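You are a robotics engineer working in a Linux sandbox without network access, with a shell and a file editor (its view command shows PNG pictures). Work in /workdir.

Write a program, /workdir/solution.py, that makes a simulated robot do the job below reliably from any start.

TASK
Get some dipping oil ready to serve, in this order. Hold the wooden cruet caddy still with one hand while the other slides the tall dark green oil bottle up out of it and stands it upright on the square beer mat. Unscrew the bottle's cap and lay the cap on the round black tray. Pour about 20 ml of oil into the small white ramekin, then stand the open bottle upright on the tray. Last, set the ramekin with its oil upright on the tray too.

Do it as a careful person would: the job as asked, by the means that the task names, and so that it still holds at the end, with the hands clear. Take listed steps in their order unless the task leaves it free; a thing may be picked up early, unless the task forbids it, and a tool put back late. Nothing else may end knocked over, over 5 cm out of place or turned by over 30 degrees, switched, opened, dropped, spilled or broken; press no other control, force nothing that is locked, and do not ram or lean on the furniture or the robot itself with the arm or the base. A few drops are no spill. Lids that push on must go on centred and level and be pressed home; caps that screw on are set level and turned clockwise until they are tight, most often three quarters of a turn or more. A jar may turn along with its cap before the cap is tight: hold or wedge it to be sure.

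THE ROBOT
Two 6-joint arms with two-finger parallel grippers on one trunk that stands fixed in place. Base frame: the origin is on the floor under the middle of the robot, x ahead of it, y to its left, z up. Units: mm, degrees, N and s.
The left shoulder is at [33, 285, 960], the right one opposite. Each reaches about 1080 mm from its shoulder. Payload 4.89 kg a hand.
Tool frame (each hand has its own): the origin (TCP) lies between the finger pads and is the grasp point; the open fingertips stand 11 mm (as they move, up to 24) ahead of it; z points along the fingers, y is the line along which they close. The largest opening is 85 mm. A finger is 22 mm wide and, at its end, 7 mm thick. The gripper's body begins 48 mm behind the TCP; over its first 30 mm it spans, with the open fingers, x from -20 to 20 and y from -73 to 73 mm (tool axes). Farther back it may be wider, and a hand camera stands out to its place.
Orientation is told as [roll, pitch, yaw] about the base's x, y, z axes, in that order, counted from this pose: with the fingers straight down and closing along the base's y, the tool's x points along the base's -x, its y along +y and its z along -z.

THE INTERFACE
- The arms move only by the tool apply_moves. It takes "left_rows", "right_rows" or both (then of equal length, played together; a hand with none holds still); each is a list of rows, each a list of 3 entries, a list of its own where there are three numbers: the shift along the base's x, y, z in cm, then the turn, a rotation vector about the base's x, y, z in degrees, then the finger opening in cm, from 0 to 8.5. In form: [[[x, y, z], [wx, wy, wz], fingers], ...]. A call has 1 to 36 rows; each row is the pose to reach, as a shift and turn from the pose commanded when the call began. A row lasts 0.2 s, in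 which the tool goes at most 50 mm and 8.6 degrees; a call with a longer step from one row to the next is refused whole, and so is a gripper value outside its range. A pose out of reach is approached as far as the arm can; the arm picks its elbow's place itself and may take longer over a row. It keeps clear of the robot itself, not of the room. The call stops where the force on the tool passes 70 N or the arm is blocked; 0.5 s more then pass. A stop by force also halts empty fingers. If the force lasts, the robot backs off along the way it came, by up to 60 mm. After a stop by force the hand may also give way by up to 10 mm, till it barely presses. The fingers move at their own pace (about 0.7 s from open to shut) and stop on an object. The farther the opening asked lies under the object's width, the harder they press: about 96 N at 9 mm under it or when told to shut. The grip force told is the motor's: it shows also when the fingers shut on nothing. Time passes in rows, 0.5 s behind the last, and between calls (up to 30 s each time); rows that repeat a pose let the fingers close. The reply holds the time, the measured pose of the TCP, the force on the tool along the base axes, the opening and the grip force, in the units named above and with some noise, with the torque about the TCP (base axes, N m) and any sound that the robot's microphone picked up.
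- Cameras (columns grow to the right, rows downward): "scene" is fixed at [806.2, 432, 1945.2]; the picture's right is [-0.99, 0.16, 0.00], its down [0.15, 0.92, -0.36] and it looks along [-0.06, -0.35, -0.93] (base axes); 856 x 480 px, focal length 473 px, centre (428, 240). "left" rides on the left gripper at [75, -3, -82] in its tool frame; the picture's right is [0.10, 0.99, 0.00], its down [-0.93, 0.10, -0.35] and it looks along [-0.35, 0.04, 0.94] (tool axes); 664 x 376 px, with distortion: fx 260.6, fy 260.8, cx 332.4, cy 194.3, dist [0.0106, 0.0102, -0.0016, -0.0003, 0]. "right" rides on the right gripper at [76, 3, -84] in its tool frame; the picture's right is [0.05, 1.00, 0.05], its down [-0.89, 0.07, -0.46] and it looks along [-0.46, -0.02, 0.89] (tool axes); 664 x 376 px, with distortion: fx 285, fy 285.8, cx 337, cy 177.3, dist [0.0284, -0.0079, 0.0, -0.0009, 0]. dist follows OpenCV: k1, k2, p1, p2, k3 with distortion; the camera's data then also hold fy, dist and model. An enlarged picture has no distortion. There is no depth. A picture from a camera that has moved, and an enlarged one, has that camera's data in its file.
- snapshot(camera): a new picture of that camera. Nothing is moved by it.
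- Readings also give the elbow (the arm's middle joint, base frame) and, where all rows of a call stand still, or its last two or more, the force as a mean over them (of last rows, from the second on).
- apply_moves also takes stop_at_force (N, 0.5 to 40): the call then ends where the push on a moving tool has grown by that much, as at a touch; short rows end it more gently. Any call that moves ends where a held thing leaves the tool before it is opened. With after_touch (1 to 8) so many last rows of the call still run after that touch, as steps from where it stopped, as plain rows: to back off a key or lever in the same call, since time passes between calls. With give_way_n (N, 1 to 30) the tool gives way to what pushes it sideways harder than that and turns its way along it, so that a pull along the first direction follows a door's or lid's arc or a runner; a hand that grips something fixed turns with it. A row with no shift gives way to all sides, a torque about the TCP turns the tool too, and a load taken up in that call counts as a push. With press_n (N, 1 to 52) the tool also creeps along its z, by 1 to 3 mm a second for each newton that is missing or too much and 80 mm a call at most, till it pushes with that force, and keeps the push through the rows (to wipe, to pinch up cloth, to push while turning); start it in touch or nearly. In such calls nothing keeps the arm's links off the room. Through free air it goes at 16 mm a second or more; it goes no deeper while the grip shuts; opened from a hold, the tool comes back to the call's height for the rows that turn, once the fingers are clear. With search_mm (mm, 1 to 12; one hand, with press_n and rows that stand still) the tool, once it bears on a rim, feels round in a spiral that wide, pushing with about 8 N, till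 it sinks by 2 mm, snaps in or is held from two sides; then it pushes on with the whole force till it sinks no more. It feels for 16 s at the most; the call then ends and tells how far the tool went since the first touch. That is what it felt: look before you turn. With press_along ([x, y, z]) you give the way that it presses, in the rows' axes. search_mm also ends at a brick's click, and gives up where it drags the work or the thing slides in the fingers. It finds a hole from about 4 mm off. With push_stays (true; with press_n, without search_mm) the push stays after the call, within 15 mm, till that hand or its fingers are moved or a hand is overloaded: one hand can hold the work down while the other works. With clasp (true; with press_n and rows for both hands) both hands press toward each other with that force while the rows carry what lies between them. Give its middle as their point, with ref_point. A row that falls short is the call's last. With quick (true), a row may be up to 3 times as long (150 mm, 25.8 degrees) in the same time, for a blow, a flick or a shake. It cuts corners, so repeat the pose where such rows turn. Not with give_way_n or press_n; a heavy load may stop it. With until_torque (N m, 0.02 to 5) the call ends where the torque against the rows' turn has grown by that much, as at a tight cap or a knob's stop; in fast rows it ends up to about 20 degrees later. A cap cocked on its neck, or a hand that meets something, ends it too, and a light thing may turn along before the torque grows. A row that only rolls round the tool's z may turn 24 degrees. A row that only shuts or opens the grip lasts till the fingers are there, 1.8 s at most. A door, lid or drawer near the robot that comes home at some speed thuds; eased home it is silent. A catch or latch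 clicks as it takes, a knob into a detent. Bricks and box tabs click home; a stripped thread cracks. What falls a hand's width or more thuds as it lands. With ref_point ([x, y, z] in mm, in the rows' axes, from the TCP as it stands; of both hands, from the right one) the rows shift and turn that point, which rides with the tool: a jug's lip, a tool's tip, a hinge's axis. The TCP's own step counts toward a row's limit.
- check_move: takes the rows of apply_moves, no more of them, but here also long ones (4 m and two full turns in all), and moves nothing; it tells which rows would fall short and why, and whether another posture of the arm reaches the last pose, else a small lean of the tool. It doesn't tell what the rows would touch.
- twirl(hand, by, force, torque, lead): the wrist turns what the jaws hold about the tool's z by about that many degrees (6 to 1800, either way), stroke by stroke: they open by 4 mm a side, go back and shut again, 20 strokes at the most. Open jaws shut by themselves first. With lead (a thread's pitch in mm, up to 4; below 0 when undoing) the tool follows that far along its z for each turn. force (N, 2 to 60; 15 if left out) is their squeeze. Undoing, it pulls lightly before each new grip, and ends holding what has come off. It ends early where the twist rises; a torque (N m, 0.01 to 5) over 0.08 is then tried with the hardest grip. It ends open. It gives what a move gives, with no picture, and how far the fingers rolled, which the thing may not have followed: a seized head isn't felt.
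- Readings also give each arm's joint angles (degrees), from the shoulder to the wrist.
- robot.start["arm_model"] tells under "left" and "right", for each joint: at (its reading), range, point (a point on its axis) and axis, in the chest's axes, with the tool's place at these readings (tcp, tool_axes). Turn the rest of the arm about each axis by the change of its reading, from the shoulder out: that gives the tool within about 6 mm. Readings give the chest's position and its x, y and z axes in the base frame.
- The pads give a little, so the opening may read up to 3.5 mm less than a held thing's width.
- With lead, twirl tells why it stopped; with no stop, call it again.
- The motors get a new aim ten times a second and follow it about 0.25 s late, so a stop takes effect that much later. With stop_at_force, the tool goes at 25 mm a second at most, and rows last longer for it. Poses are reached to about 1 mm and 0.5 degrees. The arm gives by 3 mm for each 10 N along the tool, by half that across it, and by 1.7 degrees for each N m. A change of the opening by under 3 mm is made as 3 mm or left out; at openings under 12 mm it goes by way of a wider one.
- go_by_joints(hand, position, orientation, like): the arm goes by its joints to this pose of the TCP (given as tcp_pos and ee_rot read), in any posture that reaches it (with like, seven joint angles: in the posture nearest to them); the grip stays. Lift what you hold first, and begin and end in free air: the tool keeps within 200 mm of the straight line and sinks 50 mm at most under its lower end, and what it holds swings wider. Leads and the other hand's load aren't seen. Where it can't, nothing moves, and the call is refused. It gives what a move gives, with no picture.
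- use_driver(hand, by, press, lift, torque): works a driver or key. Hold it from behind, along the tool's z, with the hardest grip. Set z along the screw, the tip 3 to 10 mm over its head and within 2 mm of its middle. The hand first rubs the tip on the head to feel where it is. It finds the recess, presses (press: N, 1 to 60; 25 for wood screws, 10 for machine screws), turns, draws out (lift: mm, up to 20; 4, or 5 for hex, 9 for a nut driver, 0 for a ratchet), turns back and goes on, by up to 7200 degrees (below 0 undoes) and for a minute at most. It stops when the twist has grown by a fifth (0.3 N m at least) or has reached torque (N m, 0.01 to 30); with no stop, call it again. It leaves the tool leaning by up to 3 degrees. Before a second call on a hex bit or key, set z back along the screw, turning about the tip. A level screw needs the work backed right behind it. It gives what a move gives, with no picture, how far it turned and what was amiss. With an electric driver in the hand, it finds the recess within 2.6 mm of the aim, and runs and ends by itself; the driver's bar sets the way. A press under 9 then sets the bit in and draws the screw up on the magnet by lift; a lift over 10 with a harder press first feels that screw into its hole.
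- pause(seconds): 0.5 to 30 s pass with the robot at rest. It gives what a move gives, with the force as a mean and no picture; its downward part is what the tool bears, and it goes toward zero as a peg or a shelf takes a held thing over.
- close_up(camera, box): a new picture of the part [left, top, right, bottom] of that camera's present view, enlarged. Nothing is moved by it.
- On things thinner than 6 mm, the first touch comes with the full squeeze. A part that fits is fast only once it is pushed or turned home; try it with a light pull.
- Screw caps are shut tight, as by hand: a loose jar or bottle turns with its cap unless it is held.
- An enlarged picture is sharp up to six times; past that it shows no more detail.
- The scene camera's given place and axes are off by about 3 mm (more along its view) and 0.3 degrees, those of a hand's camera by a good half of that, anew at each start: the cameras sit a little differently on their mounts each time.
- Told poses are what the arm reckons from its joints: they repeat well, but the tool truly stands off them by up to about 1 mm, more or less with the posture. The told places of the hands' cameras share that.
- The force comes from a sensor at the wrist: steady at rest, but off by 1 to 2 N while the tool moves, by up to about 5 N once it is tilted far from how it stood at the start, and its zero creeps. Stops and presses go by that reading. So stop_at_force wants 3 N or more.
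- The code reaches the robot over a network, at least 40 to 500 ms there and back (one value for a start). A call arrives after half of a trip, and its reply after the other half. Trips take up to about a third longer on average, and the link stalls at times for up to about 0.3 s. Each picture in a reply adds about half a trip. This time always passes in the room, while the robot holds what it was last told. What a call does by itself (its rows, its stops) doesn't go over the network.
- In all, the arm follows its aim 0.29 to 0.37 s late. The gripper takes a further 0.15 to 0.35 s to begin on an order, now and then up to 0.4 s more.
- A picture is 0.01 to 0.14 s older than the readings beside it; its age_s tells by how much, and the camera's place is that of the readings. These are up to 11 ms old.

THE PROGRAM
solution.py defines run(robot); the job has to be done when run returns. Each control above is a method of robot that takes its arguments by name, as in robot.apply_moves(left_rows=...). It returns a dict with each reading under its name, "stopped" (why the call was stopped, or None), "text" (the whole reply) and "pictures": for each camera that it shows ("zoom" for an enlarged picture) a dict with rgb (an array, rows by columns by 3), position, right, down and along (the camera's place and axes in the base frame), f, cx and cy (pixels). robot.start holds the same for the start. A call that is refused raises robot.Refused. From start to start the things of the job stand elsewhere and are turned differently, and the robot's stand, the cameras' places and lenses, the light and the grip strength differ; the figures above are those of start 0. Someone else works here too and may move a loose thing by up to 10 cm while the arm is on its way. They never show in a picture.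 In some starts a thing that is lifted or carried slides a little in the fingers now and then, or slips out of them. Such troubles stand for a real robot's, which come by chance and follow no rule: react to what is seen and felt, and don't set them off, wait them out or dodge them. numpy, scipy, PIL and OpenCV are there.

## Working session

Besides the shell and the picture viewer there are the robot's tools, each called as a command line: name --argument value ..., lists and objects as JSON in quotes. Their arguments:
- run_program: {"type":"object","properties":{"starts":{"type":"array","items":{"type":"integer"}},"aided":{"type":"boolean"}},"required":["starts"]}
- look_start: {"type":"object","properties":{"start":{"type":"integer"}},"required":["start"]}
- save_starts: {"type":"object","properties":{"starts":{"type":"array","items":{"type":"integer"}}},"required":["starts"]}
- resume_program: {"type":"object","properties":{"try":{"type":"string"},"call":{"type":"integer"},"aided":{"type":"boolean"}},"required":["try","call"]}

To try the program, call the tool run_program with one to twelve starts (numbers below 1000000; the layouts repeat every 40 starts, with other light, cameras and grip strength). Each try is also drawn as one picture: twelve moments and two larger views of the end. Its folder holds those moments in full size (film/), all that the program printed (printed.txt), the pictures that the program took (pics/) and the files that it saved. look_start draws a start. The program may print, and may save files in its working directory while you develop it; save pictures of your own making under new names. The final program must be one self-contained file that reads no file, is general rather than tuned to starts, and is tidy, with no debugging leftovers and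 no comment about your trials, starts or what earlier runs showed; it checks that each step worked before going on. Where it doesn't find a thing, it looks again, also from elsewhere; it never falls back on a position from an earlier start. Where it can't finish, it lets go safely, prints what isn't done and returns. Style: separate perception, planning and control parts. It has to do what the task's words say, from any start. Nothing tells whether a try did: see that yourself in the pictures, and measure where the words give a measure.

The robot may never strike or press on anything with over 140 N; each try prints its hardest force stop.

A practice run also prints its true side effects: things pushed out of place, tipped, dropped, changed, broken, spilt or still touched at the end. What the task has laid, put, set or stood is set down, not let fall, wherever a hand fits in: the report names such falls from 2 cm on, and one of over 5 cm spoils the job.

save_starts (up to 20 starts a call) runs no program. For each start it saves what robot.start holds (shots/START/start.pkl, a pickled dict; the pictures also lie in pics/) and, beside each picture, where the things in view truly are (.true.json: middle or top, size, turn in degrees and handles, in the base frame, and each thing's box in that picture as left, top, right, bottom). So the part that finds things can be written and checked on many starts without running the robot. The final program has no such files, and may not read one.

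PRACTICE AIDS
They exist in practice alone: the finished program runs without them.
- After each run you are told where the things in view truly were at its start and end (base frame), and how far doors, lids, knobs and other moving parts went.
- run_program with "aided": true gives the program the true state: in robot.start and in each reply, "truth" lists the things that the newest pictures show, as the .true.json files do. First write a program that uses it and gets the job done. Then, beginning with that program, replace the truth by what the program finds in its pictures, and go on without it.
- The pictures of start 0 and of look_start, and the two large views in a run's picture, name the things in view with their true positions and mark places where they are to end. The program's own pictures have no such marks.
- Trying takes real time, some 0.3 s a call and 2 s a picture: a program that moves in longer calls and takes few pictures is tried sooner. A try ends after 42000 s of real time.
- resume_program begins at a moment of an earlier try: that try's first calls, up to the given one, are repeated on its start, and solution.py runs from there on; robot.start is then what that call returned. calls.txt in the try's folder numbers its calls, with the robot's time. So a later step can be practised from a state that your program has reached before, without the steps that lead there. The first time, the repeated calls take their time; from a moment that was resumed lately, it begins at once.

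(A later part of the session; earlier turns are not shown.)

```bash
cd /workdir && cat parts/20_plan.py
```

```text
# =============================================================================
# Planning
# =============================================================================

FAR = 45.0                  # clearances are not told apart beyond this
LEAST_CLEARANCE, ROUTE_CLEARANCE, ARM_GAP, LINK_PADDING = 2.0, 22.0, 16.0, 6.0
ROOM_START, ROOM_HALF_WIDTH = 350.0, 700.0     # ahead of the robot the arms stay this near the work
MAX_JOINT_STEP = 30.0
LIFT = 36.0
ROW_TIME = 0.2


def joint_steps(angles):
    return np.abs(np.diff(angles, axis=-2, prepend=angles[..., :1, :])).max(-1)


class Space:
    """The room as one arm has to move in it; others are the balls of the other arm."""

    def __init__(self, world, hand, without=(), others=None):
        if others is None:
            others = world.arm_balls(OTHER[hand]) if OTHER[hand] in world.held else NO_BALLS
        load = world.held.get(hand, ())[:1]
        balls = np.vstack([world.thing_balls((*without, *load)), world.clutter, others + (0, 0, 0, ARM_GAP)])
        fine = balls[:, 3] <= GRAIN
        self.fine, self.coarse = cKDTree(balls[fine, :3]), balls[~fine]
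        self.world, self.hand, self.arm = world, hand, world.arms[hand]

    def distance(self, balls):
        """The gap between each of the balls and the nearest obstacle on the table."""
        points, radii = balls[..., :3].reshape(-1, 3), balls[..., 3].ravel()
        gaps = self.fine.query(points, distance_upper_bound=FAR + 55.0)[0] - GRAIN
        for first in range(0, len(points) if len(self.coarse) else 0, 4000):
            part = slice(first, first + 4000)
            gaps[part] = np.minimum(gaps[part], (cdist(points[part], self.coarse[:, :3]) - self.coarse[:, 3]).min(1))
        return np.minimum(gaps - radii, FAR).reshape(balls.shape[:-1])

    def sweep(self, poses, gear):
        """The balls of the arm and its gear at tool poses."""
        return np.concatenate([self.arm.posture(poses)[1] + (0, 0, 0, LINK_PADDING), placed(poses, gear)], -2)

    def clearance(self, poses, gear):
        balls = self.sweep(poses, gear)
        x, y, z, radius = np.moveaxis(balls, -1, 0)
        inside = np.minimum(z - self.world.table_z - 3.0, ROOM_HALF_WIDTH - np.abs(y - self.world.middle[1]))
        return np.minimum(self.distance(balls), np.maximum(inside, ROOM_START - x) - radius).min(-1)

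    def leeway(self, paths):
        """The least leeway of the joints along paths (..., N, 4, 4); below zero where they jump."""
        angles = self.arm.posture(paths)[0]
        return np.where(joint_steps(angles) < MAX_JOINT_STEP, self.arm.leeway(angles), -1.0).min(-1)

    def rate(self, paths, gear, merits=0.0):
        """Adds to the merits of paths (K, N, 4, 4) for room and ease; -inf if they cannot be followed."""
        leeway = self.leeway(paths)
        merits = np.where(leeway > 0, merits + np.interp(leeway, (0, 12, 45), (0, 9, 15)), -np.inf)
        alive = np.isfinite(merits)
        if alive.any():
            room = self.clearance(paths[alive], gear).min(-1)
            merits[alive] += np.where(room > LEAST_CLEARANCE, np.interp(room, (0, 12, FAR), (0, 24, 36)), -np.inf)
        return merits


class Router:
    """Finds a clear way between two tool poses; a load never leans more than it does at the ends."""

    def __init__(self, space, start, goal, gear):
        self.space, self.ends, self.gear = space, np.array([start, goal]), gear
        self.end_room = space.clearance(self.ends, gear) - 2.5
        self.end_leeway = min(space.leeway(self.ends[:, None]).min() - 1.0, 0.0)
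        self.chance = np.random.default_rng(0)

    def advance(self, a, b):
        """The poses of the straight way from a to b as far as it is clear, and whether all of it is."""
        path = line([a, b], 12.0, 3.5)
        angles = self.space.arm.posture(path)[0]
        good = (self.space.arm.leeway(angles) > self.end_leeway) & (joint_steps(angles) < MAX_JOINT_STEP)
        apart = norm(origin(path)[:, None] - origin(self.ends))
        needed = np.minimum((self.end_room + 0.12 * apart).min(-1), ROUTE_CLEARANCE)
        for first in range(0, len(path), 12):
            part = slice(first, first + 12)
            good[part] &= self.space.clearance(path[part], self.gear) >= needed[part]
            if not good[part].all():
                return path[:max(good.argmin() - 1, 1)], False
        return path, True

    def grow(self, tree, target):
        """Extends a tree, a list of (pose, parent), toward a pose; returns the new branch and whether it got there."""
        marks = np.array([0 * EZ, -200.0 * EZ, 100.0 * EX])
        gaps = norm(transform(np.array([pose for pose, _ in tree]), marks) - transform(target, marks)).sum(-1)
        node = tree[gaps.argmin()]
        path, arrived = self.advance(node[0], target)
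        if len(path) > 1:
            node = (path[-1], node)
            tree.append(node)
        branch = []
        while node:
            branch.append(node[0])
            node = node[1]
        return branch, arrived

    def straighten(self, way):
        for _ in range(3):
            fine, way = line(way[::-1], 50.0, 15.0), [way[-1]]
            while len(fine) > 1:
                reached = next((i for i in range(len(fine) - 1, 1, -1) if self.advance(fine[0], fine[i])[1]), 1)
                way, fine = way + [fine[reached]], fine[reached:]
        return np.array(way[::-1])

    def find(self):
        """Waypoints, from random trees that grow from both ends, ever wider and higher."""
        if self.advance(*self.ends)[1]:
            return self.ends
        trees = [[(end, None)] for end in self.ends]
        for count in range(1500):
            scatter, height = min(70.0 + 0.5 * count, 200.0), min(40.0 + 2.0 * count, 480.0)
            via = blend(*self.ends, self.chance.uniform(-0.25, 1.25, 1).clip(0, 1))[0]
            shift = (*self.chance.normal(0, scatter, 2) * self.chance.uniform(0.1, 1.2), self.chance.uniform(0, height))
            spin = self.chance.normal(0, scatter / 7 if count % 5 else scatter / 2)
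            via = frame(origin(via) + shift, (turn(EZ, spin) @ via)[:3, :3])
            first, _ = self.grow(trees[count % 2], via)
            second, joined = self.grow(trees[1 - count % 2], first[0])
            if joined:
                way = first[::-1] + second[1:]
                return self.straighten(way[::-1] if count % 2 else way)
        raise Failure(f"the {self.space.hand} hand finds no clear way")


@dataclass
class Grip:
    """A way to hold a thing: the tool's pose in the thing's frame, and the fingers open and shut."""
    thing: str
    pose: np.ndarray
    opening: float
    width: float
    reach: float = 65.0     # length of the straight way in

    @property
    def gear(self):
        return np.vstack([gripper_balls(self.width), placed(inverse(self.pose), SOLIDS[self.thing])])


def pinch(point, yaw, pitch, depth):
    """The tool pose that has a point between its pads, depth ahead of the TCP."""
    return frame(point) @ tool_axes(yaw, pitch) @ slide(EZ, -depth)


NECK_GRIPS = [Grip("bottle", pinch(height * EZ, 0, pitch, 8), 46.0, 22.0)
              for height, pitch in product((238, 255, 270), (20, 30))]
BODY_GRIPS = [Grip("bottle", pinch(120 * EZ, 0, 25, 3), 85.0, 54.0, 75.0)]
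RIM_GRIPS = [Grip("ramekin", pinch((0, 42.0 * side, RAMEKIN_HEIGHT - 8), 0, pitch, 14), 32.0, 8.0, 50.0)
             for side, pitch in product((1, -1), (44, 55, 72))]
CAP_GRIP = Grip("cap", pinch(CAP_HEIGHT * EZ, 0, 90, 4), 54.0, 28.0, 50.0)
GRIPS = {"bottle": NECK_GRIPS[2:4] + BODY_GRIPS, "ramekin": RIM_GRIPS, "cap": [CAP_GRIP]}
POST_GRIPS = [Grip("caddy", pinch((0, 80.0 * side, height), yaw, pitch, 13), 34.0, 2 * ROD_RADIUS, 55.0)
              for side, height, pitch, yaw in product((1, -1), (125, 170, 220), (20, 38), range(0, 360, 10))]
WALL_GRIPS = [Grip("caddy", pinch(point, azimuth(way * along), pitch, 15), 27.0, CADDY_BOARD, 45.0)
              for point, along in zip(*resample(rectangle(*(CADDY_HALF - CADDY_BOARD / 2), CADDY_WALL - 7), 22.0))
              for way, pitch in product((1, -1), (36, 48, 65))]


@dataclass
class Stance:
    """How a hand takes a thing or sets it down: the path begins at the grip and lifts the thing clear."""
    merit: float
    hand: str
    grip: Grip
    path: np.ndarray

    @property
    def way_in(self):
        return way_in(self.path[0], self.grip.reach)

    @property
    def place(self):
        return self.path[0] @ inverse(self.grip.pose)

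    def moved(self, change):
        return replace(self, path=change @ self.path)

    def sweep(self, space):
        return np.vstack([*space.sweep(self.way_in[::2], gripper_balls(self.grip.opening)),
                          *space.sweep(line(self.path, 30.0, 8.0), self.grip.gear)])


def way_in(poses, reach):
    return poses[..., None, :, :] @ slide(EZ, np.linspace(-reach, 0.0, 7))


def best(options, wanted):
    """The option with the highest merit."""
    choice = max(options, key=lambda option: option.merit, default=None)
    if choice is None:
        raise Failure("no way was found to " + wanted)
    return choice


def ranked(options):
    return sorted(options, key=lambda option: -option.merit)


def stances(space, grip, positions, step=10.0):
    """All ways to hold a round thing that stands upright at one of the positions."""
    poses = (frame(np.reshape(positions, (-1, 1, 3))) @ turn(EZ, np.arange(-150.0, 150.1, step)) @ grip.pose)
    poses = poses.reshape(-1, 4, 4)
    poses = poses[space.leeway(poses[:, None]) > 0]
    lifts = slide(EZ, (0.0, LIFT)) @ poses[:, None]
    merits = space.rate(lifts[:, 1:], grip.gear, space.rate(way_in(poses, grip.reach)[:, ::2], gripper_balls(grip.opening)))
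    return [Stance(merit / 2, space.hand, grip, lift) for merit, lift in zip(merits, lifts) if np.isfinite(merit)]


def favour_direct(space, start, ends):
    """The stances, with less merit for those that the load cannot be carried straight to."""
    paths = np.array([blend(start, end.path[-1], np.linspace(0.1, 0.9, 9)) for end in ends])
    blocked = np.isinf(space.rate(paths, ends[0].grip.gear + (0, 0, 0, 16.0))) if ends else []
    return [replace(end, merit=end.merit - 10.0 * detour) for end, detour in zip(ends, blocked)]


def carrying(world, hand, grips, positions):
    """Ways to take a thing from where it is with a grip that can also set it down at one of the positions."""
    name = grips[0].thing
    space, options = Space(world, hand, [name]), []
    for grip in grips:
        takes = ranked(stances(space, grip, world.position(name), 5.0))
        ends = favour_direct(space, takes[0].path[-1], stances(space, grip, positions, 25.0)) if takes else []
        if ends:
            end = max(stance.merit for stance in ends)
            options += [replace(take, merit=min(take.merit, end) + 0.2 * take.merit) for take in takes]
    return options


def extractions(world, hand):
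    """Ways to draw the bottle out of the caddy: straight up, or leaning to pass under the handle."""
    space, foot = Space(world, hand, ["bottle"]), world.position("bottle")
    through = world.poses["caddy"][:3, 0]
    yaws, options = np.arange(-120.0, 120.1, 5.0), []
    for grip in NECK_GRIPS:
        ends = mat_stances(space, grip)
        poses = upright(foot, yaws) @ grip.pose
        merits = space.rate(way_in(poses, grip.reach), gripper_balls(grip.opening))
        alive = np.isfinite(merits) & bool(ends)
        free_part = SOLIDS["bottle"][SOLIDS["bottle"][:, 2] > 130.0]
        gear = np.vstack([gripper_balls(grip.width), placed(inverse(grip.pose), free_part)])
        for lean, away in ((0, -heading(yaws[alive])), (0, -through), (13, through), (18, through)):
            tip = frame(foot + 8.0 * EZ) @ turn(np.cross(EZ, through), lean) @ frame(-foot)
            rise = line([np.eye(4), tip, slide(EZ, 98.0) @ tip]) @ poses[alive, None]
            leave = frame(np.linspace(10.0, 90.0, 9)[:, None] * away[..., None, :]) @ rise[:, -1:]
            rated = space.rate(leave, grip.gear, space.rate(rise, gear, merits[alive]))
            options += [Stance((merit + max(end.merit for end in ends)) / 4 - 0.3 * lean, hand, grip, path)
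                        for merit, path in zip(rated, np.concatenate([rise, leave], 1)) if np.isfinite(merit)]
    return options


def hold_merits(world, hand, grips, others=NO_BALLS, merits=0.0):
    """Adds to the merits of grips of one kind on the caddy; others are the balls of the other arm."""
    poses, alone = world.poses["caddy"] @ np.array([grip.pose for grip in grips]), Space(world, hand, others=NO_BALLS)
    merits = alone.rate(way_in(poses, grips[0].reach)[:, ::2], gripper_balls(grips[0].opening), 2 * merits)
    return Space(world, hand, ["caddy"], others).rate(poses[:, None], gripper_balls(grips[0].width), merits) / 2


def caddy_holds(world, hand, grips, others):
    return [Stance(merit, hand, grip, world.poses["caddy"] @ grip.pose[None])
            for merit, grip in zip(hold_merits(world, hand, grips, others), grips) if np.isfinite(merit)]


def steadying_holds(world):
    """The holds on the caddy that leave the other hand a way to bring the bottle to the mat."""
    options = []
    for hand in HANDS:
        space, tried = Space(world, hand, ["bottle"]), []
        for take in ranked(extractions(world, hand)):
            wrist = origin(take.path[0] @ slide(EZ, -200.0))
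            if len(tried) < 4 and all(norm(wrist - other) > 45.0 for other in tried):
                tried.append(wrist)
                end = best(mat_stances(space, take.grip), "reach the mat")
                sweep = np.vstack([take.sweep(space), end.sweep(space)])
                options += [replace(hold, merit=(hold.merit + 3 * take.merit) / 4 - 4.0 * (hand == tray_hand(world)))
                            for hold in caddy_holds(world, OTHER[hand], POST_GRIPS, sweep)
                            or caddy_holds(world, OTHER[hand], WALL_GRIPS, sweep)]
    return options


def caddy_slides(world, goal, gap=14.0):
    """Ways to slide the caddy to a pose, held by its wall, that keep a gap from the other things."""
    track = blend(world.poses["caddy"], goal, np.linspace(0.0, 1.0, 7))
    border = transform(track, resample(FOOTPRINTS["caddy"], 8.0)[0])
    gaps = np.min([outside_hull(world.footprint(name), border) for name in ("mat", "tray", "ramekin")]
                  + [cKDTree(world.clutter[:, :2]).query(border[..., :2])[0]], (0, 2))
    if gaps.min() < min(gaps[0] - 1.0, gap) or outside_hull(world.table, origin(goal)) > -45.0:
        return []
    options = []
    for hand in HANDS:
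        paths = track @ np.array([grip.pose for grip in WALL_GRIPS])[:, None]
        merits = np.where(Space(world, hand).leeway(paths) > 0, 0.0, -np.inf)
        for pose in track:
            merits = hold_merits(world.imagine("caddy", pose), hand, WALL_GRIPS, merits=merits)
        options += [Stance(merit, hand, grip, path)
                    for merit, grip, path in zip(merits, WALL_GRIPS, paths) if np.isfinite(merit)]
    return options


def plan_caddy_place(world):
    """The least turn and shift of the caddy that brings it and the bottle within reach of both hands."""
    caddy = world.poses["caddy"]
    nearer = azimuth(world.arms[OTHER[tray_hand(world)]].base - origin(caddy))
    shifts = [0 * EX] + [length * heading(nearer + aside) for length, aside in product((35, 70, 105, 140), (-70, -35, 0, 35))]
    for shift, angle in sorted(product(shifts, spread(75.0, 15.0)), key=lambda move: norm(move[0]) + 0.6 * abs(move[1])):
        goal = frame(shift) @ caddy @ turn(EZ, angle)
        slid = world.imagine("caddy", goal)
        if (caddy_slides(world, goal) and any(hold.merit > 36.0 for hold in steadying_holds(slid))
                and caddy_slides(slid.imagine("bottle", frame(mat_spots(world)[0])), caddy)):
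            return goal
    raise Failure("no way was found to hold the caddy and draw out the bottle")


def plan_caddy_return(world, home):
    """The pose nearest to its first one that the caddy can be slid to."""
    for goal in blend(home, world.poses["caddy"], np.linspace(0.0, 0.3, 7)):
        if caddy_slides(world, goal, 6.0):
            return goal
    raise Failure("no way was found to slide the caddy back")


def vacant(world, name, positions, gap, support=None):
    """The positions at which a thing would keep a gap from the other things."""
    radius, keep = norm(FOOTPRINTS[name]).max(), np.ones(len(positions), bool)
    for other in set(world.poses) - {name, support}:
        keep &= outside_hull(world.footprint(other), positions) > radius + gap
    return positions[keep & (cKDTree(world.clutter[:, :2]).query(positions[:, :2])[0] > radius + gap)]


def mat_spots(world):
    return world.position("mat") + np.vstack([MAT_THICKNESS * EZ, ring(13.0, MAT_THICKNESS, 7)[0]])


def mat_stances(space, grip):
    """Ways to stand the bottle on the mat, off its middle only for the sake of reach."""
    spots = mat_spots(space.world)
    return stances(space, grip, spots[:1], 5.0) or stances(space, grip, spots[1:], 5.0)


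def tray_room(world, name):
    """How far from the tray's middle a thing may be, standing on its flat floor."""
    return TRAY_RADIUS * norm(world.poses["tray"][:3, 0]) - norm(FOOTPRINTS[name]).max() - 16.0


def tray_spots(world, name):
    room = tray_room(world, name) - 22.0
    positions = np.vstack([ring(room, TRAY_FLOOR, 18)[0], ring(room / 2, TRAY_FLOOR, 7)[0]]) + world.position("tray")
    return vacant(world, name, positions, 22.0, "tray")


def table_spots(world, name):
    """The free places on the table that both arms reach most easily."""
    positions = grid(TABLE_X[::4], TABLE_Y[::4], [world.table_z])
    positions = positions[outside_hull(world.table, positions) < -norm(FOOTPRINTS[name]).max()]
    positions = vacant(world, name, positions, 18.0)
    stretch = np.max([norm(positions - arm.base) for arm in world.arms.values()], 0)
    return positions[np.argsort(stretch)[:60:2]]


def tray_hand(world):
    return min(HANDS, key=lambda hand: norm(world.position("tray") - world.arms[hand].base))


def ramekin_prospect(world):
    """The merit of the best way to get the ramekin onto the tray, straight or by passing it on."""
    spots, grips = tray_spots(world, "ramekin")[::2], RIM_GRIPS[::3]
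    merits = [way.merit for hand in HANDS for way in carrying(world, hand, grips, spots)]
    space = Space(world, tray_hand(world), ["ramekin"])
    return max(merits or [end.merit - 10.0 for grip in grips for end in stances(space, grip, spots, 25.0)], default=-100.0)


def plan_tray_place(world, hand, grip):
    """Where to set a thing on the tray so that there is still a way to set down the ramekin."""
    space, options = Space(world, hand), []
    ends = favour_direct(space, world.tools[hand], stances(space, grip, tray_spots(world, grip.thing), 12.0))
    for end in ranked(replace(end, merit=end.merit - 0.01 * norm(origin(end.path[0] - world.tools[hand]))) for end in ends):
        if grip.thing == "ramekin":
            return end
        if len(options) < 6 and all(norm(origin(end.place - other.place)) > 70.0 for other in options):
            options.append(replace(end, merit=end.merit + ramekin_prospect(world.imagine(grip.thing, end.place))))
    return best(options, f"set the {grip.thing} on the tray")


def plan_relay(world, hand, grip, next_hand, grips):
    """Where to set a thing down on the table for the next hand to take it with one of the grips."""
    options = []
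    giver, taker = Space(world, hand), Space(world, next_hand, [grip.thing], NO_BALLS)
    for spot in table_spots(world, grip.thing):
        takes = [take.merit for other in grips for take in stances(taker, other, spot, 20.0)]
        options += [Stance(min(give.merit, max(takes)) + 0.2 * give.merit, hand, grip, give.path)
                    for give in stances(giver, grip, spot) if takes]
    return best(options, f"pass on the {grip.thing}")


def plan_resting_place(world, hand, grip):
    """Where a thing is most easily set down, on the table or the tray."""
    space, spots = Space(world, hand), np.vstack([table_spots(world, grip.thing), tray_spots(world, grip.thing)])
    return best(favour_direct(space, world.tools[hand], stances(space, grip, spots, 15.0)), f"set down the {grip.thing}")


def over_cap(bottle, yaw):
    """The tool pose(s) that grip the cap of a bottle."""
    return bottle @ upright((CAP_TOP - CAP_HEIGHT) * EZ, yaw - yaw_of(bottle)) @ CAP_GRIP.pose


def cap_stances(space, bottle):
    """Ways to take hold of the cap with room for the wrist to go round."""
    poses = over_cap(bottle, np.arange(-180.0, 180.0, 10.0))
    pose = poses[np.abs(space.arm.posture(poses)[0][:, 5]).argmin()]
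    gear = np.vstack(placed(turn(EZ, np.arange(0.0, 360.0, 45.0)), gripper_balls(CAP_GRIP.opening)))
    merit = space.rate(way_in(pose, CAP_GRIP.reach)[None, ::6], gear)[0]
    return [Stance(merit, space.hand, CAP_GRIP, way_in(pose, LIFT)[::-6])] if np.isfinite(merit) else []


def plan_unscrewing(world, hand, grip):
    """Where to hold the bottle, just over the table, for the other hand to reach its cap from above."""
    holder, opener = Space(world, hand), Space(world, OTHER[hand], ["bottle"], NO_BALLS)
    spots = grid(TABLE_X[::4], TABLE_Y[::4], [world.table_z + 30.0])
    stretch = norm((spots - opener.arm.base)[:, :2])
    spots = vacant(world, "bottle", spots[(stretch > 600.0) & (stretch < 800.0)], 15.0, "mat")
    costs = 0.15 * np.maximum(outside_hull(world.table, spots) + 20.0, 0) + 0.02 * norm(spots - holder.arm.base)
    options = []
    for index in np.argsort(costs):
        if len(options) < 10 and cap_stances(opener, frame(spots[index])):
            poses = upright(spots[index], np.arange(-120.0, 120.1, 10.0)) @ grip.pose
            merits = holder.rate(poses[:, None], grip.gear) - costs[index]
            if np.isfinite(merits.max()):
                pose = poses[merits.argmax()]
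                beside = Space(world, OTHER[hand], ["bottle"], holder.sweep(pose, gripper_balls(grip.width)))
                options += [Stance(merits.max() + stance.merit, hand, grip, pose[None])
                            for stance in cap_stances(beside, frame(spots[index]))]
    return best(options, "bring the cap within reach")


POUR_TILTS = np.arange(40.0, 105.0, 4.0)


@dataclass
class Pouring:
    """A way to pour: the tool keeps a yaw and a pitch, and rolls to one side."""
    merit: float
    hand: str
    yaw: float
    pitch: float
    side: int

    def poses(self, world, tilts):
        """Tool poses that lean the bottle by these angles with its mouth low over the ramekin."""
        bottle = inverse(world.held[self.hand][1])
        rolls = self.side * np.arange(0.0, 171.0, 2.0)
        leans = angle_between((tool_axes(self.yaw, self.pitch, rolls) @ bottle)[:, :3, 2], EZ)
        tools = tool_axes(self.yaw, self.pitch, np.interp(tilts, leans, rolls))
        along = (tools @ bottle)[..., :3, 2]
        rise, run = along[..., 2], norm(along[..., :2])
        height = np.maximum(RAMEKIN_HEIGHT + 32.0, TRAY_RIM + 10.0 + 27.0 * run + BOTTLE_HEIGHT * rise)
        mouth = world.position("ramekin") + height[..., None] * EZ - 9.0 * unit(along * (1, 1, 0))
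        return frame(mouth - origin(tools @ bottle) - BOTTLE_HEIGHT * along) @ tools


class Dosing:
    """Plans the dashes in which the oil is poured: for each the bottle leans on briefly and comes back."""

    WANTED, ENOUGH = 20.0, 19.0     # ml
    FLOW = 4.5                      # ml a second that a dash should give
    YIELD = 22.0                    # ml that one more degree lets out of the bottle when it is about level
    SWING = 7.0

    def __init__(self):
        self.oil, self.tilt = 0.0, 67.0

    @property
    def rows(self):
        """How many rows the next dash stays at its full lean."""
        return int(np.clip(0.7 * (self.WANTED - self.oil) / (self.FLOW * ROW_TIME) - 0.7, 1, 4))

    def dash(self):
        """The bottle's lean, row by row, with a rest in which the oil settles."""
        if self.tilt > POUR_TILTS[-1]:
            raise Failure("no more oil comes")
        return self.tilt - self.SWING * np.r_[0.65, 0.3, 0.1, [0.0] * self.rows, 0.2, 0.6, [1.0] * 10]

    def note(self, oil):
        """Sets the next lean by what the last dash gave."""
        dose = max(oil - self.oil, 0.0)
        flow = dose / ((self.rows + 0.7) * ROW_TIME)
        step = np.interp(self.tilt, (60.0, 73.0, 80.0, 83.0), (7.0, 5.0, 2.0, 1.1))
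        self.tilt += step if oil < 0.3 else min((dose + 2.0 * (self.FLOW - flow)) / self.YIELD, 0.5) * step
        self.oil = oil


def viewpoints(space, target, distances, elevations, width):
    """Tool poses from which the hand's camera has a clear sight of a target, with their merits."""
    distance, elevation, yaw = grid(distances, elevations, np.arange(-170.0, 180.0, 10.0)).T
    eyes = target + distance[:, None] * -tool_axes(yaw, elevation)[:, :3, 2]
    axes = tool_axes(yaw, elevation + 10.0)
    poses = frame(eyes - origin(axes @ space.arm.mount)) @ axes
    merits = space.rate(poses[:, None], gripper_balls(85.0), np.where(origin(poses)[:, 0] > ROOM_START, 0.0, -np.inf))
    alive, share = np.isfinite(merits), np.linspace(0.03, 0.9, 30)
    rays = balls_at(target + share[:, None] * (eyes[alive, None] - target), width * (1 - share))
    merits[alive] += np.where(space.distance(rays).min(-1) > 0, -0.04 * distance[alive], -np.inf)
    return poses, merits


def plan_watch(world, pouring):
    """The pose, with its merit, from which the free hand best sees the oil rise in the ramekin."""
    poses = pouring.poses(world, POUR_TILTS[::2])
    sweep = Space(world, pouring.hand).sweep(poses, world.gear(pouring.hand))
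    target = world.position("ramekin") + 8.0 * EZ
    watcher = OTHER[pouring.hand]
    sight_space = Space(world, watcher, ["ramekin", "bottle"], np.vstack(sweep[5:8]))
    views, merits = viewpoints(sight_space, target, (240, 330, 440, 580, 740), (40, 48, 56), 26.0)
    merits = Space(world, watcher, ["bottle"], np.vstack(sweep)).rate(views[:, None], gripper_balls(85.0), merits)
    body = origin(poses[6] @ inverse(world.held[pouring.hand][1])) - target
    merits += 0.3 * np.minimum(np.abs(wrap(azimuth(origin(views) - target) - azimuth(body))), 70.0)
    return views[merits.argmax()], merits.max()


def pourings(world, hand):
    """The best few ways to pour that the other hand can watch."""
    ways = [Pouring(0.0, hand, *way) for way in product(range(-130, 131, 10), (25, 35, 45, 55), (1, -1))]
    paths = np.array([way.poses(world, POUR_TILTS) for way in ways])
    merits, options = Space(world, hand, ["ramekin"]).rate(paths, world.gear(hand)), []
    for index in np.argsort(-merits)[:np.isfinite(merits).sum()]:
        way = ways[index]
        if sum(np.isfinite(option.merit) for option in options) < 5 and not any(
                way.side == other.side and abs(way.yaw - other.yaw) < 15 for other in options):
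            way.merit = merits[index] + 0.4 * plan_watch(world, way)[1]
            options.append(way)
    return [way for way in options if np.isfinite(way.merit)]


def plan_lookout(world, hand, others):
    """A pose back from the table, out of the other arm's way, from which the hand overlooks the work."""
    side = -world.arms[hand].sign
    positions = grid((420, 500), world.middle[1] + side * np.arange(140.0, 600.0, 60.0),
                     world.table_z + np.array([480.0, 600.0]))
    poses = frame(positions) @ tool_axes(azimuth(world.middle + 100.0 * EX - positions), 62.0)
    usual = np.array([500.0, 0.6 * world.middle[1] + side * 330.0, world.table_z + 480.0])
    merits = 8.0 * (norm(positions - origin(world.tools[hand])) < 10.0) - 0.03 * norm(positions - usual)
    merits = Space(world, hand, others=others + (0, 0, 0, 25.0)).rate(poses[:, None], gripper_balls(85.0), merits)
    if not np.isfinite(merits.max()):
        raise Failure(f"the {hand} hand finds no place to wait")
    return poses[merits.argmax()]
```

```bash
cd /workdir && cat parts/30_control.py parts/14_eyes.py dev/hook.py
```

```text
# =============================================================================
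# Control
# =============================================================================

MAX_ROWS, OPEN = 36, 85.0


def eased(waypoints, step, step_angle):
    """Poses along the legs between waypoints that start and end each leg slowly."""
    poses = []
    for leg in zip(waypoints[:-1], waypoints[1:]):
        fine, at = line(leg, step / 4, step_angle / 4), 0
        while at < len(fine) - 1:
            at += min(4, 1 + at, (len(fine) - at) // 2)
            poses.append(fine[at])
    return np.array(poses)


class Hands:
    """Moves the hands and keeps the world's picture of them up to date."""

    def __init__(self, robot, world):
        self.robot, self.world, self.reply = robot, world, robot.start
        self.fingers = {hand: OPEN for hand in HANDS}
        self.grips = {}     # hand -> grip, from its way in until it has drawn back

    def call(self, control, **arguments):
        self.reply = getattr(self.robot, control)(**arguments)
        self.world.update(self.reply)
        for hand, (name, _) in list(self.world.held.items()):
            if self.world.openings[hand] < max(0.35 * self.grips[hand].width, self.fingers[hand] + 1.0):
                self.world.let_go(hand)
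                self.world.dropped.add(name)
                raise Failure(f"the {name} slipped out of the {hand} hand")
        return self.reply["stopped"]

    def play(self, hand, poses, **options):
        """Sends a hand through poses, one to a row; returns why it stopped early, if it did."""
        for first in range(0, len(poses), MAX_ROWS):
            here, part = self.world.tools[hand], np.asarray(poses[first:first + MAX_ROWS])
            rows = [[(shift / 10).tolist(), spin.tolist(), self.fingers[hand] / 10]
                    for shift, spin in zip(origin(part) - origin(here), turn_between(here, part))]
            stopped = self.call("apply_moves", **{hand + "_rows": rows}, **options)
            if stopped:
                return stopped
        return None

    def follow(self, hand, poses, **options):
        stopped = self.play(hand, poses, **options)
        here = self.world.tools[hand]
        if norm(origin(here) - origin(poses[-1])) > 6.0 or norm(turn_between(here, poses[-1])) > 3.5:
            raise Failure(f"the {hand} hand did not arrive ({stopped or 'it fell short'})")

    def trace(self, hand, path, step=10.0, rest=0, **options):
        """Follows a path closely, from where the hand is, and rests at its end for some rows."""
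        fine = line([self.world.tools[hand], *path], step / 8, 0.5)
        self.follow(hand, [*fine[::-8][::-1], *[fine[-1]] * rest], **options)

    def travel(self, hand, goal, opening=None):
        """Takes a hand to a pose by a clear way."""
        world = self.world
        gear = world.gear(hand)
        if opening is not None:
            self.fingers[hand] = min(opening, self.fingers[hand])
            gear = np.vstack([gear, gripper_balls(opening)]) if opening > world.openings[hand] else gripper_balls(opening)
        space = Space(world, hand, others=world.arm_balls(OTHER[hand]))
        poses = eased(Router(space, world.tools[hand], goal, gear).find(), *((32.0, 6.0) if hand in world.held else (44.0, 7.5)))
        self.follow(hand, poses)
        if opening is not None and opening > self.fingers[hand]:
            self.set_fingers(hand, opening)

    def set_fingers(self, hand, opening):
        self.fingers[hand] = opening
        self.play(hand, [self.world.tools[hand]] * 2)

    def reach_in(self, stance, force):
        self.grips[stance.hand] = stance.grip
        self.trace(stance.hand, stance.way_in[::6], 5.0, stop_at_force=force)

    def close(self, hand):
        grip = self.grips[hand]
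        self.set_fingers(hand, 0.0)
        if not -4.5 < self.world.openings[hand] - grip.width < 4.0:
            raise Failure(f"the {hand} hand missed the {grip.thing}")
        self.hold(hand)

    def hold(self, hand):
        self.world.held[hand] = self.grips[hand].thing, self.grips[hand].pose
        self.world.update(self.reply)

    def note_slide(self, hand, pose):
        self.grips[hand] = replace(self.grips[hand], pose=inverse(pose) @ self.world.tools[hand])
        self.hold(hand)

    def lower(self, hand, drop):
        """Lowers a load that is expected to land after drop until it is felt to."""
        floor, last = origin(self.world.tools[hand])[2] - drop, np.inf
        for _ in range(4):
            left = origin(self.world.tools[hand])[2] - floor
            heights = np.r_[np.arange(left - 4.0, 8.0, -4.0), np.arange(min(left - 1.5, 8.0), -20.0, -1.5)]
            if not self.play(hand, slide(EZ, heights - left) @ self.world.tools[hand], stop_at_force=4.0):
                break
            left = origin(self.world.tools[hand])[2] - floor
            if left < 6.0 or last - left < 2.0:
                return
            last = left
        raise Failure(f"the {self.grips[hand].thing} did not land")

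    def release(self, hand):
        """Opens the fingers and draws the hand straight back."""
        grip = self.grips.pop(hand)
        self.world.let_go(hand)
        self.set_fingers(hand, grip.opening)
        self.trace(hand, [self.world.tools[hand] @ slide(EZ, -grip.reach)], 14.0)

    def unscrew(self, hand):
        """Turns the cap between the fingers until it comes off; tells whether it did."""
        for _ in range(3):
            self.call("twirl", hand=hand, by=-900.0, force=30.0, torque=2.5, lead=-3.0)
            holding = self.world.openings[hand] < CAP_GRIP.width + 1.5
            self.fingers[hand] = CAP_GRIP.width + (-5.0 if holding else 8.0)
            if holding:
                return self.world.openings[hand] > CAP_GRIP.width - 4.5
        return False


ANYWHERE = np.diag([200.0, 200.0, 2.5]) ** 2     # the doubt about a thing of which only the height is known


def fuse(sightings):
    """The pose that best agrees with the sightings, turned like the first, and the doubt that is left."""
    weights = np.linalg.inv([sighting.doubt for sighting in sightings])
    doubt = np.linalg.inv(weights.sum(0))
    position = doubt @ sum(weight @ origin(sighting.pose) for weight, sighting in zip(weights, sightings))
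    return frame(position, sightings[0].pose[:3, :3]), doubt


def agreeing(sightings):
    """The strongest group of sightings that agree within their doubts, the best one first."""
    def agree(a, b):
        gap = origin(a.pose) - origin(b.pose)
        return gap @ np.linalg.solve(a.doubt + b.doubt, gap) < 3.2 ** 2

    groups = [[other for other in ranked(sightings) if agree(one, other)] for one in sightings if one.camera]
    return max(groups, key=lambda group: sum(sighting.merit for sighting in group), default=[])


def table_points(footprints):
    """Points that lie on the table, given that its near edge is about square to the robot."""
    nearest, ends = footprints[footprints[:, 0].argmin()], footprints[footprints[:, 1].argsort()[[0, -1]]]
    ends[:, 0] = np.minimum(ends[:, 0], nearest[0] + 0.14 * np.abs(ends[:, 1] - nearest[1]))
    return np.vstack([footprints, ends])


class Eyes:
    """Takes the pictures and keeps the world's poses up to date."""

    def __init__(self, robot, world):
        self.robot, self.world = robot, world
        self.lenses = {camera: View(camera, picture) for camera, picture in robot.start["pictures"].items()}
        self.scene_error = np.zeros(3)
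        self.doubts = {}

    def corrected(self, view):
        if view.camera == "scene":
            view.pose = frame(-self.scene_error) @ view.pose
        return view

    def lens(self, camera):
        """A camera as it stands now, without a new picture."""
        view = copy(self.lenses[camera])
        if camera in HANDS:
            view.pose = self.world.tools[camera] @ self.world.arms[camera].mount
        return self.corrected(view)

    def snapshot(self, camera):
        return self.corrected(View(camera, self.robot.snapshot(camera=camera)["pictures"][camera]))

    def close_up(self, camera, points, margin):
        lens = self.lens(camera)
        uv = lens.project(points)[0]
        margin = margin * lens.pixels_per_mm(points.mean(0))
        low = np.clip(uv.min(0) - margin, 0, lens.size - 24)
        high = np.clip(uv.max(0) + margin, low + 23, lens.size - 1)
        if np.any(high - low > 0.85 * lens.size):
            return self.snapshot(camera)
        reply = self.robot.close_up(camera=camera, box=[int(edge) for edge in (*low, *high)])
        return self.corrected(View(camera, reply["pictures"]["zoom"]))

    def screens(self, *without):
        """Balls of all that may hide a thing."""
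        arms = [self.world.arm_balls(hand) + (0, 0, 0, 2.0) for hand in HANDS]
        return np.vstack(arms + [self.world.thing_balls(without) + (0, 0, 0, 1.0)])

    def look(self, camera, name, outline, pose, margin):
        view = self.close_up(camera, transform(pose, outline.points), margin)
        return Look(view, outline, pose, self.screens(*self.world.parts(name)))

    def outline(self, name):
        if name == "bottle":
            return bottle_outline(self.world.capped, 110.0 if self.world.bottle_in_caddy() else 0.0)
        return OUTLINES[name]

    def cameras_on(self, name, least=IN_VIEW):
        """The cameras that should have a thing in view, the best one first."""
        outline, pose, worth = self.outline(name), self.world.poses[name], {}
        screens, middle = self.screens(*self.world.parts(name)), transform(pose, outline.middle[None])[0]
        for camera in HANDS if name == "bottle" else (*HANDS, "scene"):
            lens = self.lens(camera)
            _, uv, _, shows = outline.seen(lens, pose)
            share = np.sum(shows & (sample(lens.open_pixels(screens, middle), uv, 0) > 0.99)) / max(shows.sum(), 1)
            grazing = name in ("mat", "tray", "ramekin") and unit(lens.eye - middle)[2] < 0.22
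            if share > least and lens.project(middle)[1] > 60.0 and not grazing:
                worth[camera] = share ** 2 / (600.0 + norm(lens.eye - middle))
        return sorted(worth, key=worth.get, reverse=True)

    def sighting(self, name, camera, reach):
        """A thing as a camera sees it, where it was or else up to reach from there; None if it does not."""
        pose = self.world.poses[name]
        look = self.look(camera, name, self.outline(name), pose, reach + 15.0)
        poses, freedom = variants(name, pose)
        found = look.sight(pose[None], 16.0, freedom + "z")
        if found.merit < 0.5:
            elsewhere = look.sight(poses, reach, freedom + "z")
            if elsewhere.merit > found.merit + 0.1:
                found = elsewhere
        return found if found.convincing else None

    def locate(self, name, reach=115.0, wanted=2):
        """Looks for a thing near where it was; returns the sightings that placed it."""
        before = self.world.poses[name]
        memory = Sighting(before, self.doubts.get(name, ANYWHERE) + 2.0 ** 2 * np.eye(3))
        sightings, group, seen = [memory], [], []
        for camera in self.cameras_on(name):
            if len(seen) < wanted:
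                sightings += filter(None, [self.sighting(name, camera, reach)])
                group = agreeing(sightings)
                seen = [sighting for sighting in group if sighting.camera]
        if sum(sighting.merit for sighting in group) < 0.4:
            return []
        pose, self.doubts[name] = fuse(seen + [memory if len(group) > len(seen) else Sighting(before, ANYWHERE)])
        if name == "caddy" and pose[:3, 0] @ before[:3, 0] < 0:
            pose = pose @ turn(EZ, 180.0)
        self.world.set_pose(name, pose)
        return seen

    def bottle_slide(self, hand):
        """The pose to which the bottle has slid in a hand's fingers, or None if it has stayed put."""
        pivot = origin(self.world.held[hand][1])[2] * EZ
        outline, pose = self.outline("bottle").about(pivot), self.world.poses["bottle"] @ frame(pivot)
        looks = [self.look(camera, "bottle", outline, pose, 50.0) for camera in self.cameras_on("bottle", 0.15)]
        amounts, match = fit_slide(looks, pose) if looks else (np.zeros(3), 0.0)
        slid, ends = nudge(pose, "xzY", amounts), np.array([0 * EZ, BOTTLE_HEIGHT * EZ]) - pivot
        if match > 0.55 and norm(transform(slid, ends) - transform(pose, ends)).max() > 7.0:
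            return slid @ frame(-pivot)
        return None

    def scan(self, view, name):
        """Places anywhere on the table where a picture may show a thing, the likeliest first."""
        middle = np.array([TABLE_X.mean(), TABLE_Y.mean(), self.world.table_z])
        poses, freedom = variants(name, frame(middle))
        if name == "tray":
            poses, freedom = np.array([nudge(poses[0], "s", [size]) for size in spread(14.0, 2.0)]), "xys"
        outline, screens = OUTLINES[name], self.screens(*self.world.poses)
        places = Look(view, outline, poses[0], screens).search(poses, (np.ptp(TABLE_X) / 2, np.ptp(TABLE_Y) / 2), 6)
        fits = [Look(view, outline, pose, screens).refine(pose, freedom) for pose in places]
        others = [self.world.footprint(other) for other in self.world.poses if other != name]
        return [fit.pose for fit in ranked(fits) if all(outside_hull(other, origin(fit.pose)) > 0 for other in others)]

    def discover(self, name, views):
        """Searches whole pictures for a thing and confirms it in close-ups; returns those sightings."""
        for view in views:
            for pose in self.scan(view, name):
                self.world.poses[name], self.doubts[name] = pose, np.diag([200.0, 200.0, 10.0]) ** 2
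                group = self.locate(name, 30.0, 3)
                if sum(sighting.merit for sighting in group) > 0.55:
                    return group
        self.world.poses.pop(name, None)
        return []

    def discover_bottle(self):
        """Finds the bottle in the caddy, and turns the caddy's frame so that the bottle stands at -x."""
        world = self.world
        world.poses["bottle"], self.doubts["bottle"] = frame(world.position("caddy") + CADDY_FLOOR * EZ), ANYWHERE
        if not (self.locate("bottle", 60.0) and world.bottle_in_caddy()):
            del world.poses["bottle"]
            return False
        if (world.position("bottle") - world.position("caddy")) @ world.poses["caddy"][:3, 0] > 0:
            world.poses["caddy"] = world.poses["caddy"] @ turn(EZ, 180.0)
        return True

    def chart(self, groups, views):
        """From the first sightings: the table, the scene camera's error and the other things."""
        world = self.world
        errors = []
        for name, group in groups.items():
            on_table = Sighting(frame((*world.position(name)[:2], world.table_z)), ANYWHERE * np.diag([1, 1, 0.1]))
            world.poses[name], self.doubts[name] = fuse(group + [on_table])
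            errors += [origin(one.pose) - world.position(name) for one in group
                       if one.camera == "scene" and len(group) > 1 and name != "tray"]
        self.scene_error = np.median(errors, 0) if errors else np.zeros(3)
        world.table = table_points(np.vstack([world.footprint(name) for name in groups]))
        world.middle = np.mean([world.position(name) for name in groups], 0)

        cells = grid(TABLE_X, TABLE_Y, [world.table_z])
        covered = cells[np.any([outside_hull(world.footprint(name), cells) < 0 for name in groups], 0)]
        balls = np.vstack([self.screens() + (0, 0, 0, 6.0), balls_at(covered, 12.0),
                           placed(world.poses["caddy"], balls_at(grid([-38, 38], [-12, 12], [310]), 30.0)),
                           placed(world.poses["caddy"], balls_at(grid([-40], [-42, 42], [76]), 28.0))])
        heights = clutter_heights([self.corrected(view) for view in views], world.table_z, covered, balls).ravel()
        world.clutter = balls_at(np.vstack([cells[heights > drop] + (heights[heights > drop, None] - drop) * EZ
                                            for drop in np.arange(0.0, CLUTTER_TOP, 20.0)]), GRAIN)


class OilGauge:
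    """Reads the oil in the ramekin from how high it stands on the wall that faces a hand's camera."""

    FLOOR, FLOOR_RADIUS, FLARE = 8.0, 36.8, 0.09
    FILM = 2.0      # depth of a puddle that does not yet cover the floor
    HEIGHTS = np.arange(3.0, 36.0, 0.2)

    def __init__(self, eyes, camera):
        self.eyes, self.camera, self.pose = eyes, camera, eyes.world.poses["ramekin"]
        self.framed = transform(self.pose, OUTLINES["ramekin"].points)

    def picture(self):
        """A new close-up and the mask of what shows in it, with the ramekin still in its place."""
        view = self.eyes.close_up(self.camera, self.framed, 12.0)
        look = Look(view, OUTLINES["ramekin"], self.pose, self.eyes.screens("ramekin") + (0, 0, 0, 4.0))
        found = look.refine(self.pose, "xyz")
        if found.match < 0.75 or norm(np.cross(origin(found.pose - self.pose), view.pose[:3, 2])) > 8.0:
            raise Failure("the ramekin is not where it was")
        self.pose = found.pose
        return view, look.mask

    def colours(self, view, mask, points):
        """Log colours at points inside the ramekin, masked where something hides them."""
        eye = view.eye - origin(self.pose)
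        at_rim = points + (eye - points) * ((RAMEKIN_HEIGHT - points[..., 2:]) / (eye[2] - points[..., 2:]))
        uv = view.project(points + origin(self.pose))[0]
        hidden = (norm(at_rim[..., :2]) > 38.5) | (sample(mask, uv, 0) < 0.99)
        return [np.ma.array(channel, mask=hidden) for channel in np.moveaxis(sample(view.log_colour(blur=0.8), uv), -1, 0)]

    def volume(self, level):
        depth = level - self.FLOOR
        return np.pi * (self.FLOOR_RADIUS + self.FLARE * depth / 2) ** 2 * depth / 1000.0

    def read(self):
        """Millilitres in the ramekin: the level is the sharp edge at which the wall's yellow ends."""
        view, mask = self.picture()
        radii = self.FLOOR_RADIUS + self.FLARE * (self.HEIGHTS - self.FLOOR)
        around = heading(azimuth(origin(self.pose) - view.eye) + np.arange(-45.0, 45.0, 0.5))
        _, green, blue = self.colours(view, mask, radii[:, None, None] * around + self.HEIGHTS[:, None, None] * EZ)
        white = np.ma.median((green - blue)[self.HEIGHTS > 22.0])
        yellow = (np.ma.median(green - blue, 1) - white).filled(0.0)
        level = self.HEIGHTS[np.argmin(yellow > max(0.12, 0.35 * yellow[:10].mean()))]
        if level > self.FLOOR + 1.0:
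            level = step_position(self.HEIGHTS, np.gradient(blue, axis=0).mean(1).filled(0.0), level)

        floor = grid(spread(36.0, 1.5), spread(36.0, 1.5), [self.FLOOR])
        _, green, blue = self.colours(view, mask, floor[norm(floor[:, :2]) < self.FLOOR_RADIUS - 3.0])
        wet = np.sum((green - blue).filled(0.0) > white + 0.24) / max(green.count(), 1)
        return max(wet * self.volume(self.FLOOR + self.FILM), self.volume(level))


def step_position(places, slope, near):
    """The middle of the steepest rise near a place."""
    slope = np.convolve(slope, np.hanning(11), "same") * (np.abs(places - near) < 2.5)
    top = np.maximum(slope - 0.6 * slope.max(), 0)
    return places @ top / top.sum() if top.any() else near




# ---------------- DEV HOOK (not part of the final program)
import pickle, traceback
np.set_printoptions(linewidth=250, precision=1, suppress=True)
_N = {'caddy': 'cruet caddy', 'mat': 'beer mat', 'tray': 'round tray', 'ramekin': 'ramekin', 'bottle': 'tall oil bottle', 'cap': 'lid'}
_T, _S = {}, {'n': 0}
_print = print
def _log(*a):
    with open('log.txt', 'a') as f: _print(*a, file=f)
def print(*a): _log('!!', *a); _print(f'#{_S["n"]}', *a)
def _mid(W, n): return transform(W.poses[n], np.array([[0, 0, {'bottle': 156.5, 'cap': 11, 'ramekin': 23, 'caddy': 192, 'tray': 11.5, 'mat': .8}[n]]]))[0]
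def _err(W, n): return (_mid(W, n) - _T[_N[n]]['centre']) if _N[n] in _T and n in W.poses else ''
class _Spy:
    def __init__(s, r): s.r, s.start, s.Refused = r, r.start, r.Refused
    def __getattr__(s, k):
        def f(**a):
            r = getattr(s.r, k)(**a); _S['n'] += 1; W = _S['job'].world
            for o in r.get('truth') or []:
                p = _T.get(o['name']); _T[o['name']] = o
                n = next((n for n in _N if _N[n] == o['name']), None)
                if p and 'centre' in p and not any(W.holder(q) for q in W.parts(n)) and (norm(np.subtract(p['centre'], o['centre'])) > 9 or abs(p.get('tilt', 0) - o.get('tilt', 0)) > 4):
                    print('MOVED', o['name'], np.array(p['centre']), 'by', np.subtract(o['centre'], p['centre']), 'tilt', o.get('tilt'))
            return r
        return f
def _wrap(cls, name):
    def deco(g):
        f = getattr(cls, name); setattr(cls, name, lambda *a, **k: g(f, *a, **k))
    return deco
@_wrap(Job, '__init__')
def _(f, self, robot): _S['job'] = self; f(self, robot)
@_wrap(Hands, 'call')
def _(f, self, control, **a):
    h = a.get('hand') or ('left' if 'left_rows' in a else 'right'); n = self.world.held.get(h, [None])[0]
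    try: return f(self, control, **a)
    finally:
        r = self.reply; W = self.world
        extra = {k: v for k, v in r.items() if not k.startswith(('left_', 'right_', 'chest', 'time', 'text', 'truth', 'pict', 'stopped', 'left joints', 'right joints'))}
        e = _err(W, n) if n else ''
        _log(_S['n'], r['time_s'], h[0], [q.name for q in traceback.extract_stack() if q.name not in ('_', '<lambda>', 'play', 'follow', 'trace')][-1], len(a.get(h + '_rows', [])), np.array(r[h + '_tcp_pos']), 'F', np.array(r[h + '_force']), 'M', r[h + '_moment'], 'w', r[h + '_grip_width'], (r['stopped'] or '')[:110], extra or '',
              f'{n} off {e @ W.poses[n][:3, :3]} tilt {angle_between(W.poses[n][:3, 2], EZ):.1f}/{_T.get(_N[n], {}).get("tilt")}' if len(e) else '')
@_wrap(Eyes, 'sighting')
def _(f, self, name, camera, *a, **k):
    r = f(self, name, camera, *a, **k); _S.setdefault('s', []).append(f'{camera[0]}#{_S["n"]}:' + (f'{r.match:.2f}/{r.in_sight:.2f}' if r else 'NONE')); return r
@_wrap(Eyes, 'locate')
def _(f, self, name, *a, **k):
    r = f(self, name, *a, **k); _log('  see', name, *_S.pop('s', []), len(r), self.world.position(name), 'err', _err(self.world, name), 'sd', np.sqrt(np.diag(self.doubts.get(name, ANYWHERE)))); return r
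_sight = sight
def sight(view, outline, poses, reach, freedom, balls):
    r = _sight(view, outline, poses, reach, freedom, balls)
    if 'b' in _S: _S['b'].append((_S['n'], vars(view), balls, poses[0], r))
    return r
@_wrap(Eyes, 'bottle_slide')
def _(f, self, hand, *a):
    W = self.world; _S['b'] = []; T = _T.get(_N['bottle']); Lid = _T.get('lid'); r = f(self, hand, *a); b = _S.pop('b'); P = W.poses['bottle']
    v = lambda c: np.r_[origin(c), turn_between(np.eye(4), c)[:2]]
    _log('  slide', hand[0], *[f'{w["camera"][0]}#{n}:{s.match:.2f}/{s.in_sight:.2f}{v(inverse(p) @ s.pose)}sd{np.sqrt(np.diag(s.fit_doubt))[::2]}' for n, w, _, p, s in b], '->', None if r is None else v(inverse(P) @ r))
    if r is not None: print('slid', v(inverse(P) @ r))
    if _KEEP: pickle.dump(dict(hand=hand, views=[x[:3] for x in b], pose=P, grip=W.held[hand][1], capped=W.capped, truth=T, lid=Lid), open(f'slide{_S["n"]:03d}.pkl', 'wb'))
    return r
_KEEP = True
@_wrap(Dosing, 'note')
def _(f, self, oil):
    _log(f'  dash {self.tilt:.2f} x{self.rows} -> {oil:.1f}'); f(self, oil)
@_wrap(OilGauge, 'read')
def _(f, self):
    r = f(self); _log(f'  oil #{_S["n"]} {r:.1f}'); return r
@_wrap(Job, 'survey')
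def _(f, self):
    f(self); W = self.world; _log('table', W.table_z, 'scene err', self.eyes.scene_error, 'clutter', len(W.clutter), 'tray', 350 * norm(W.poses['tray'][:3, 0]), _T.get('round tray', {}).get('size'), *[f'{n} {_err(W, n)}' for n in W.poses]); np.save('clutter.npy', W.clutter)
    if _SURVEY_ONLY: raise StopIteration
@_wrap(Job, 'attempt')
def _(f, self, what, *a, **k):
    _log('==', what); return f(self, what, *a, **k)
_run = run
_SURVEY_ONLY = False
def run(robot):
    try: _run(_Spy(robot))
    except StopIteration: pass
```

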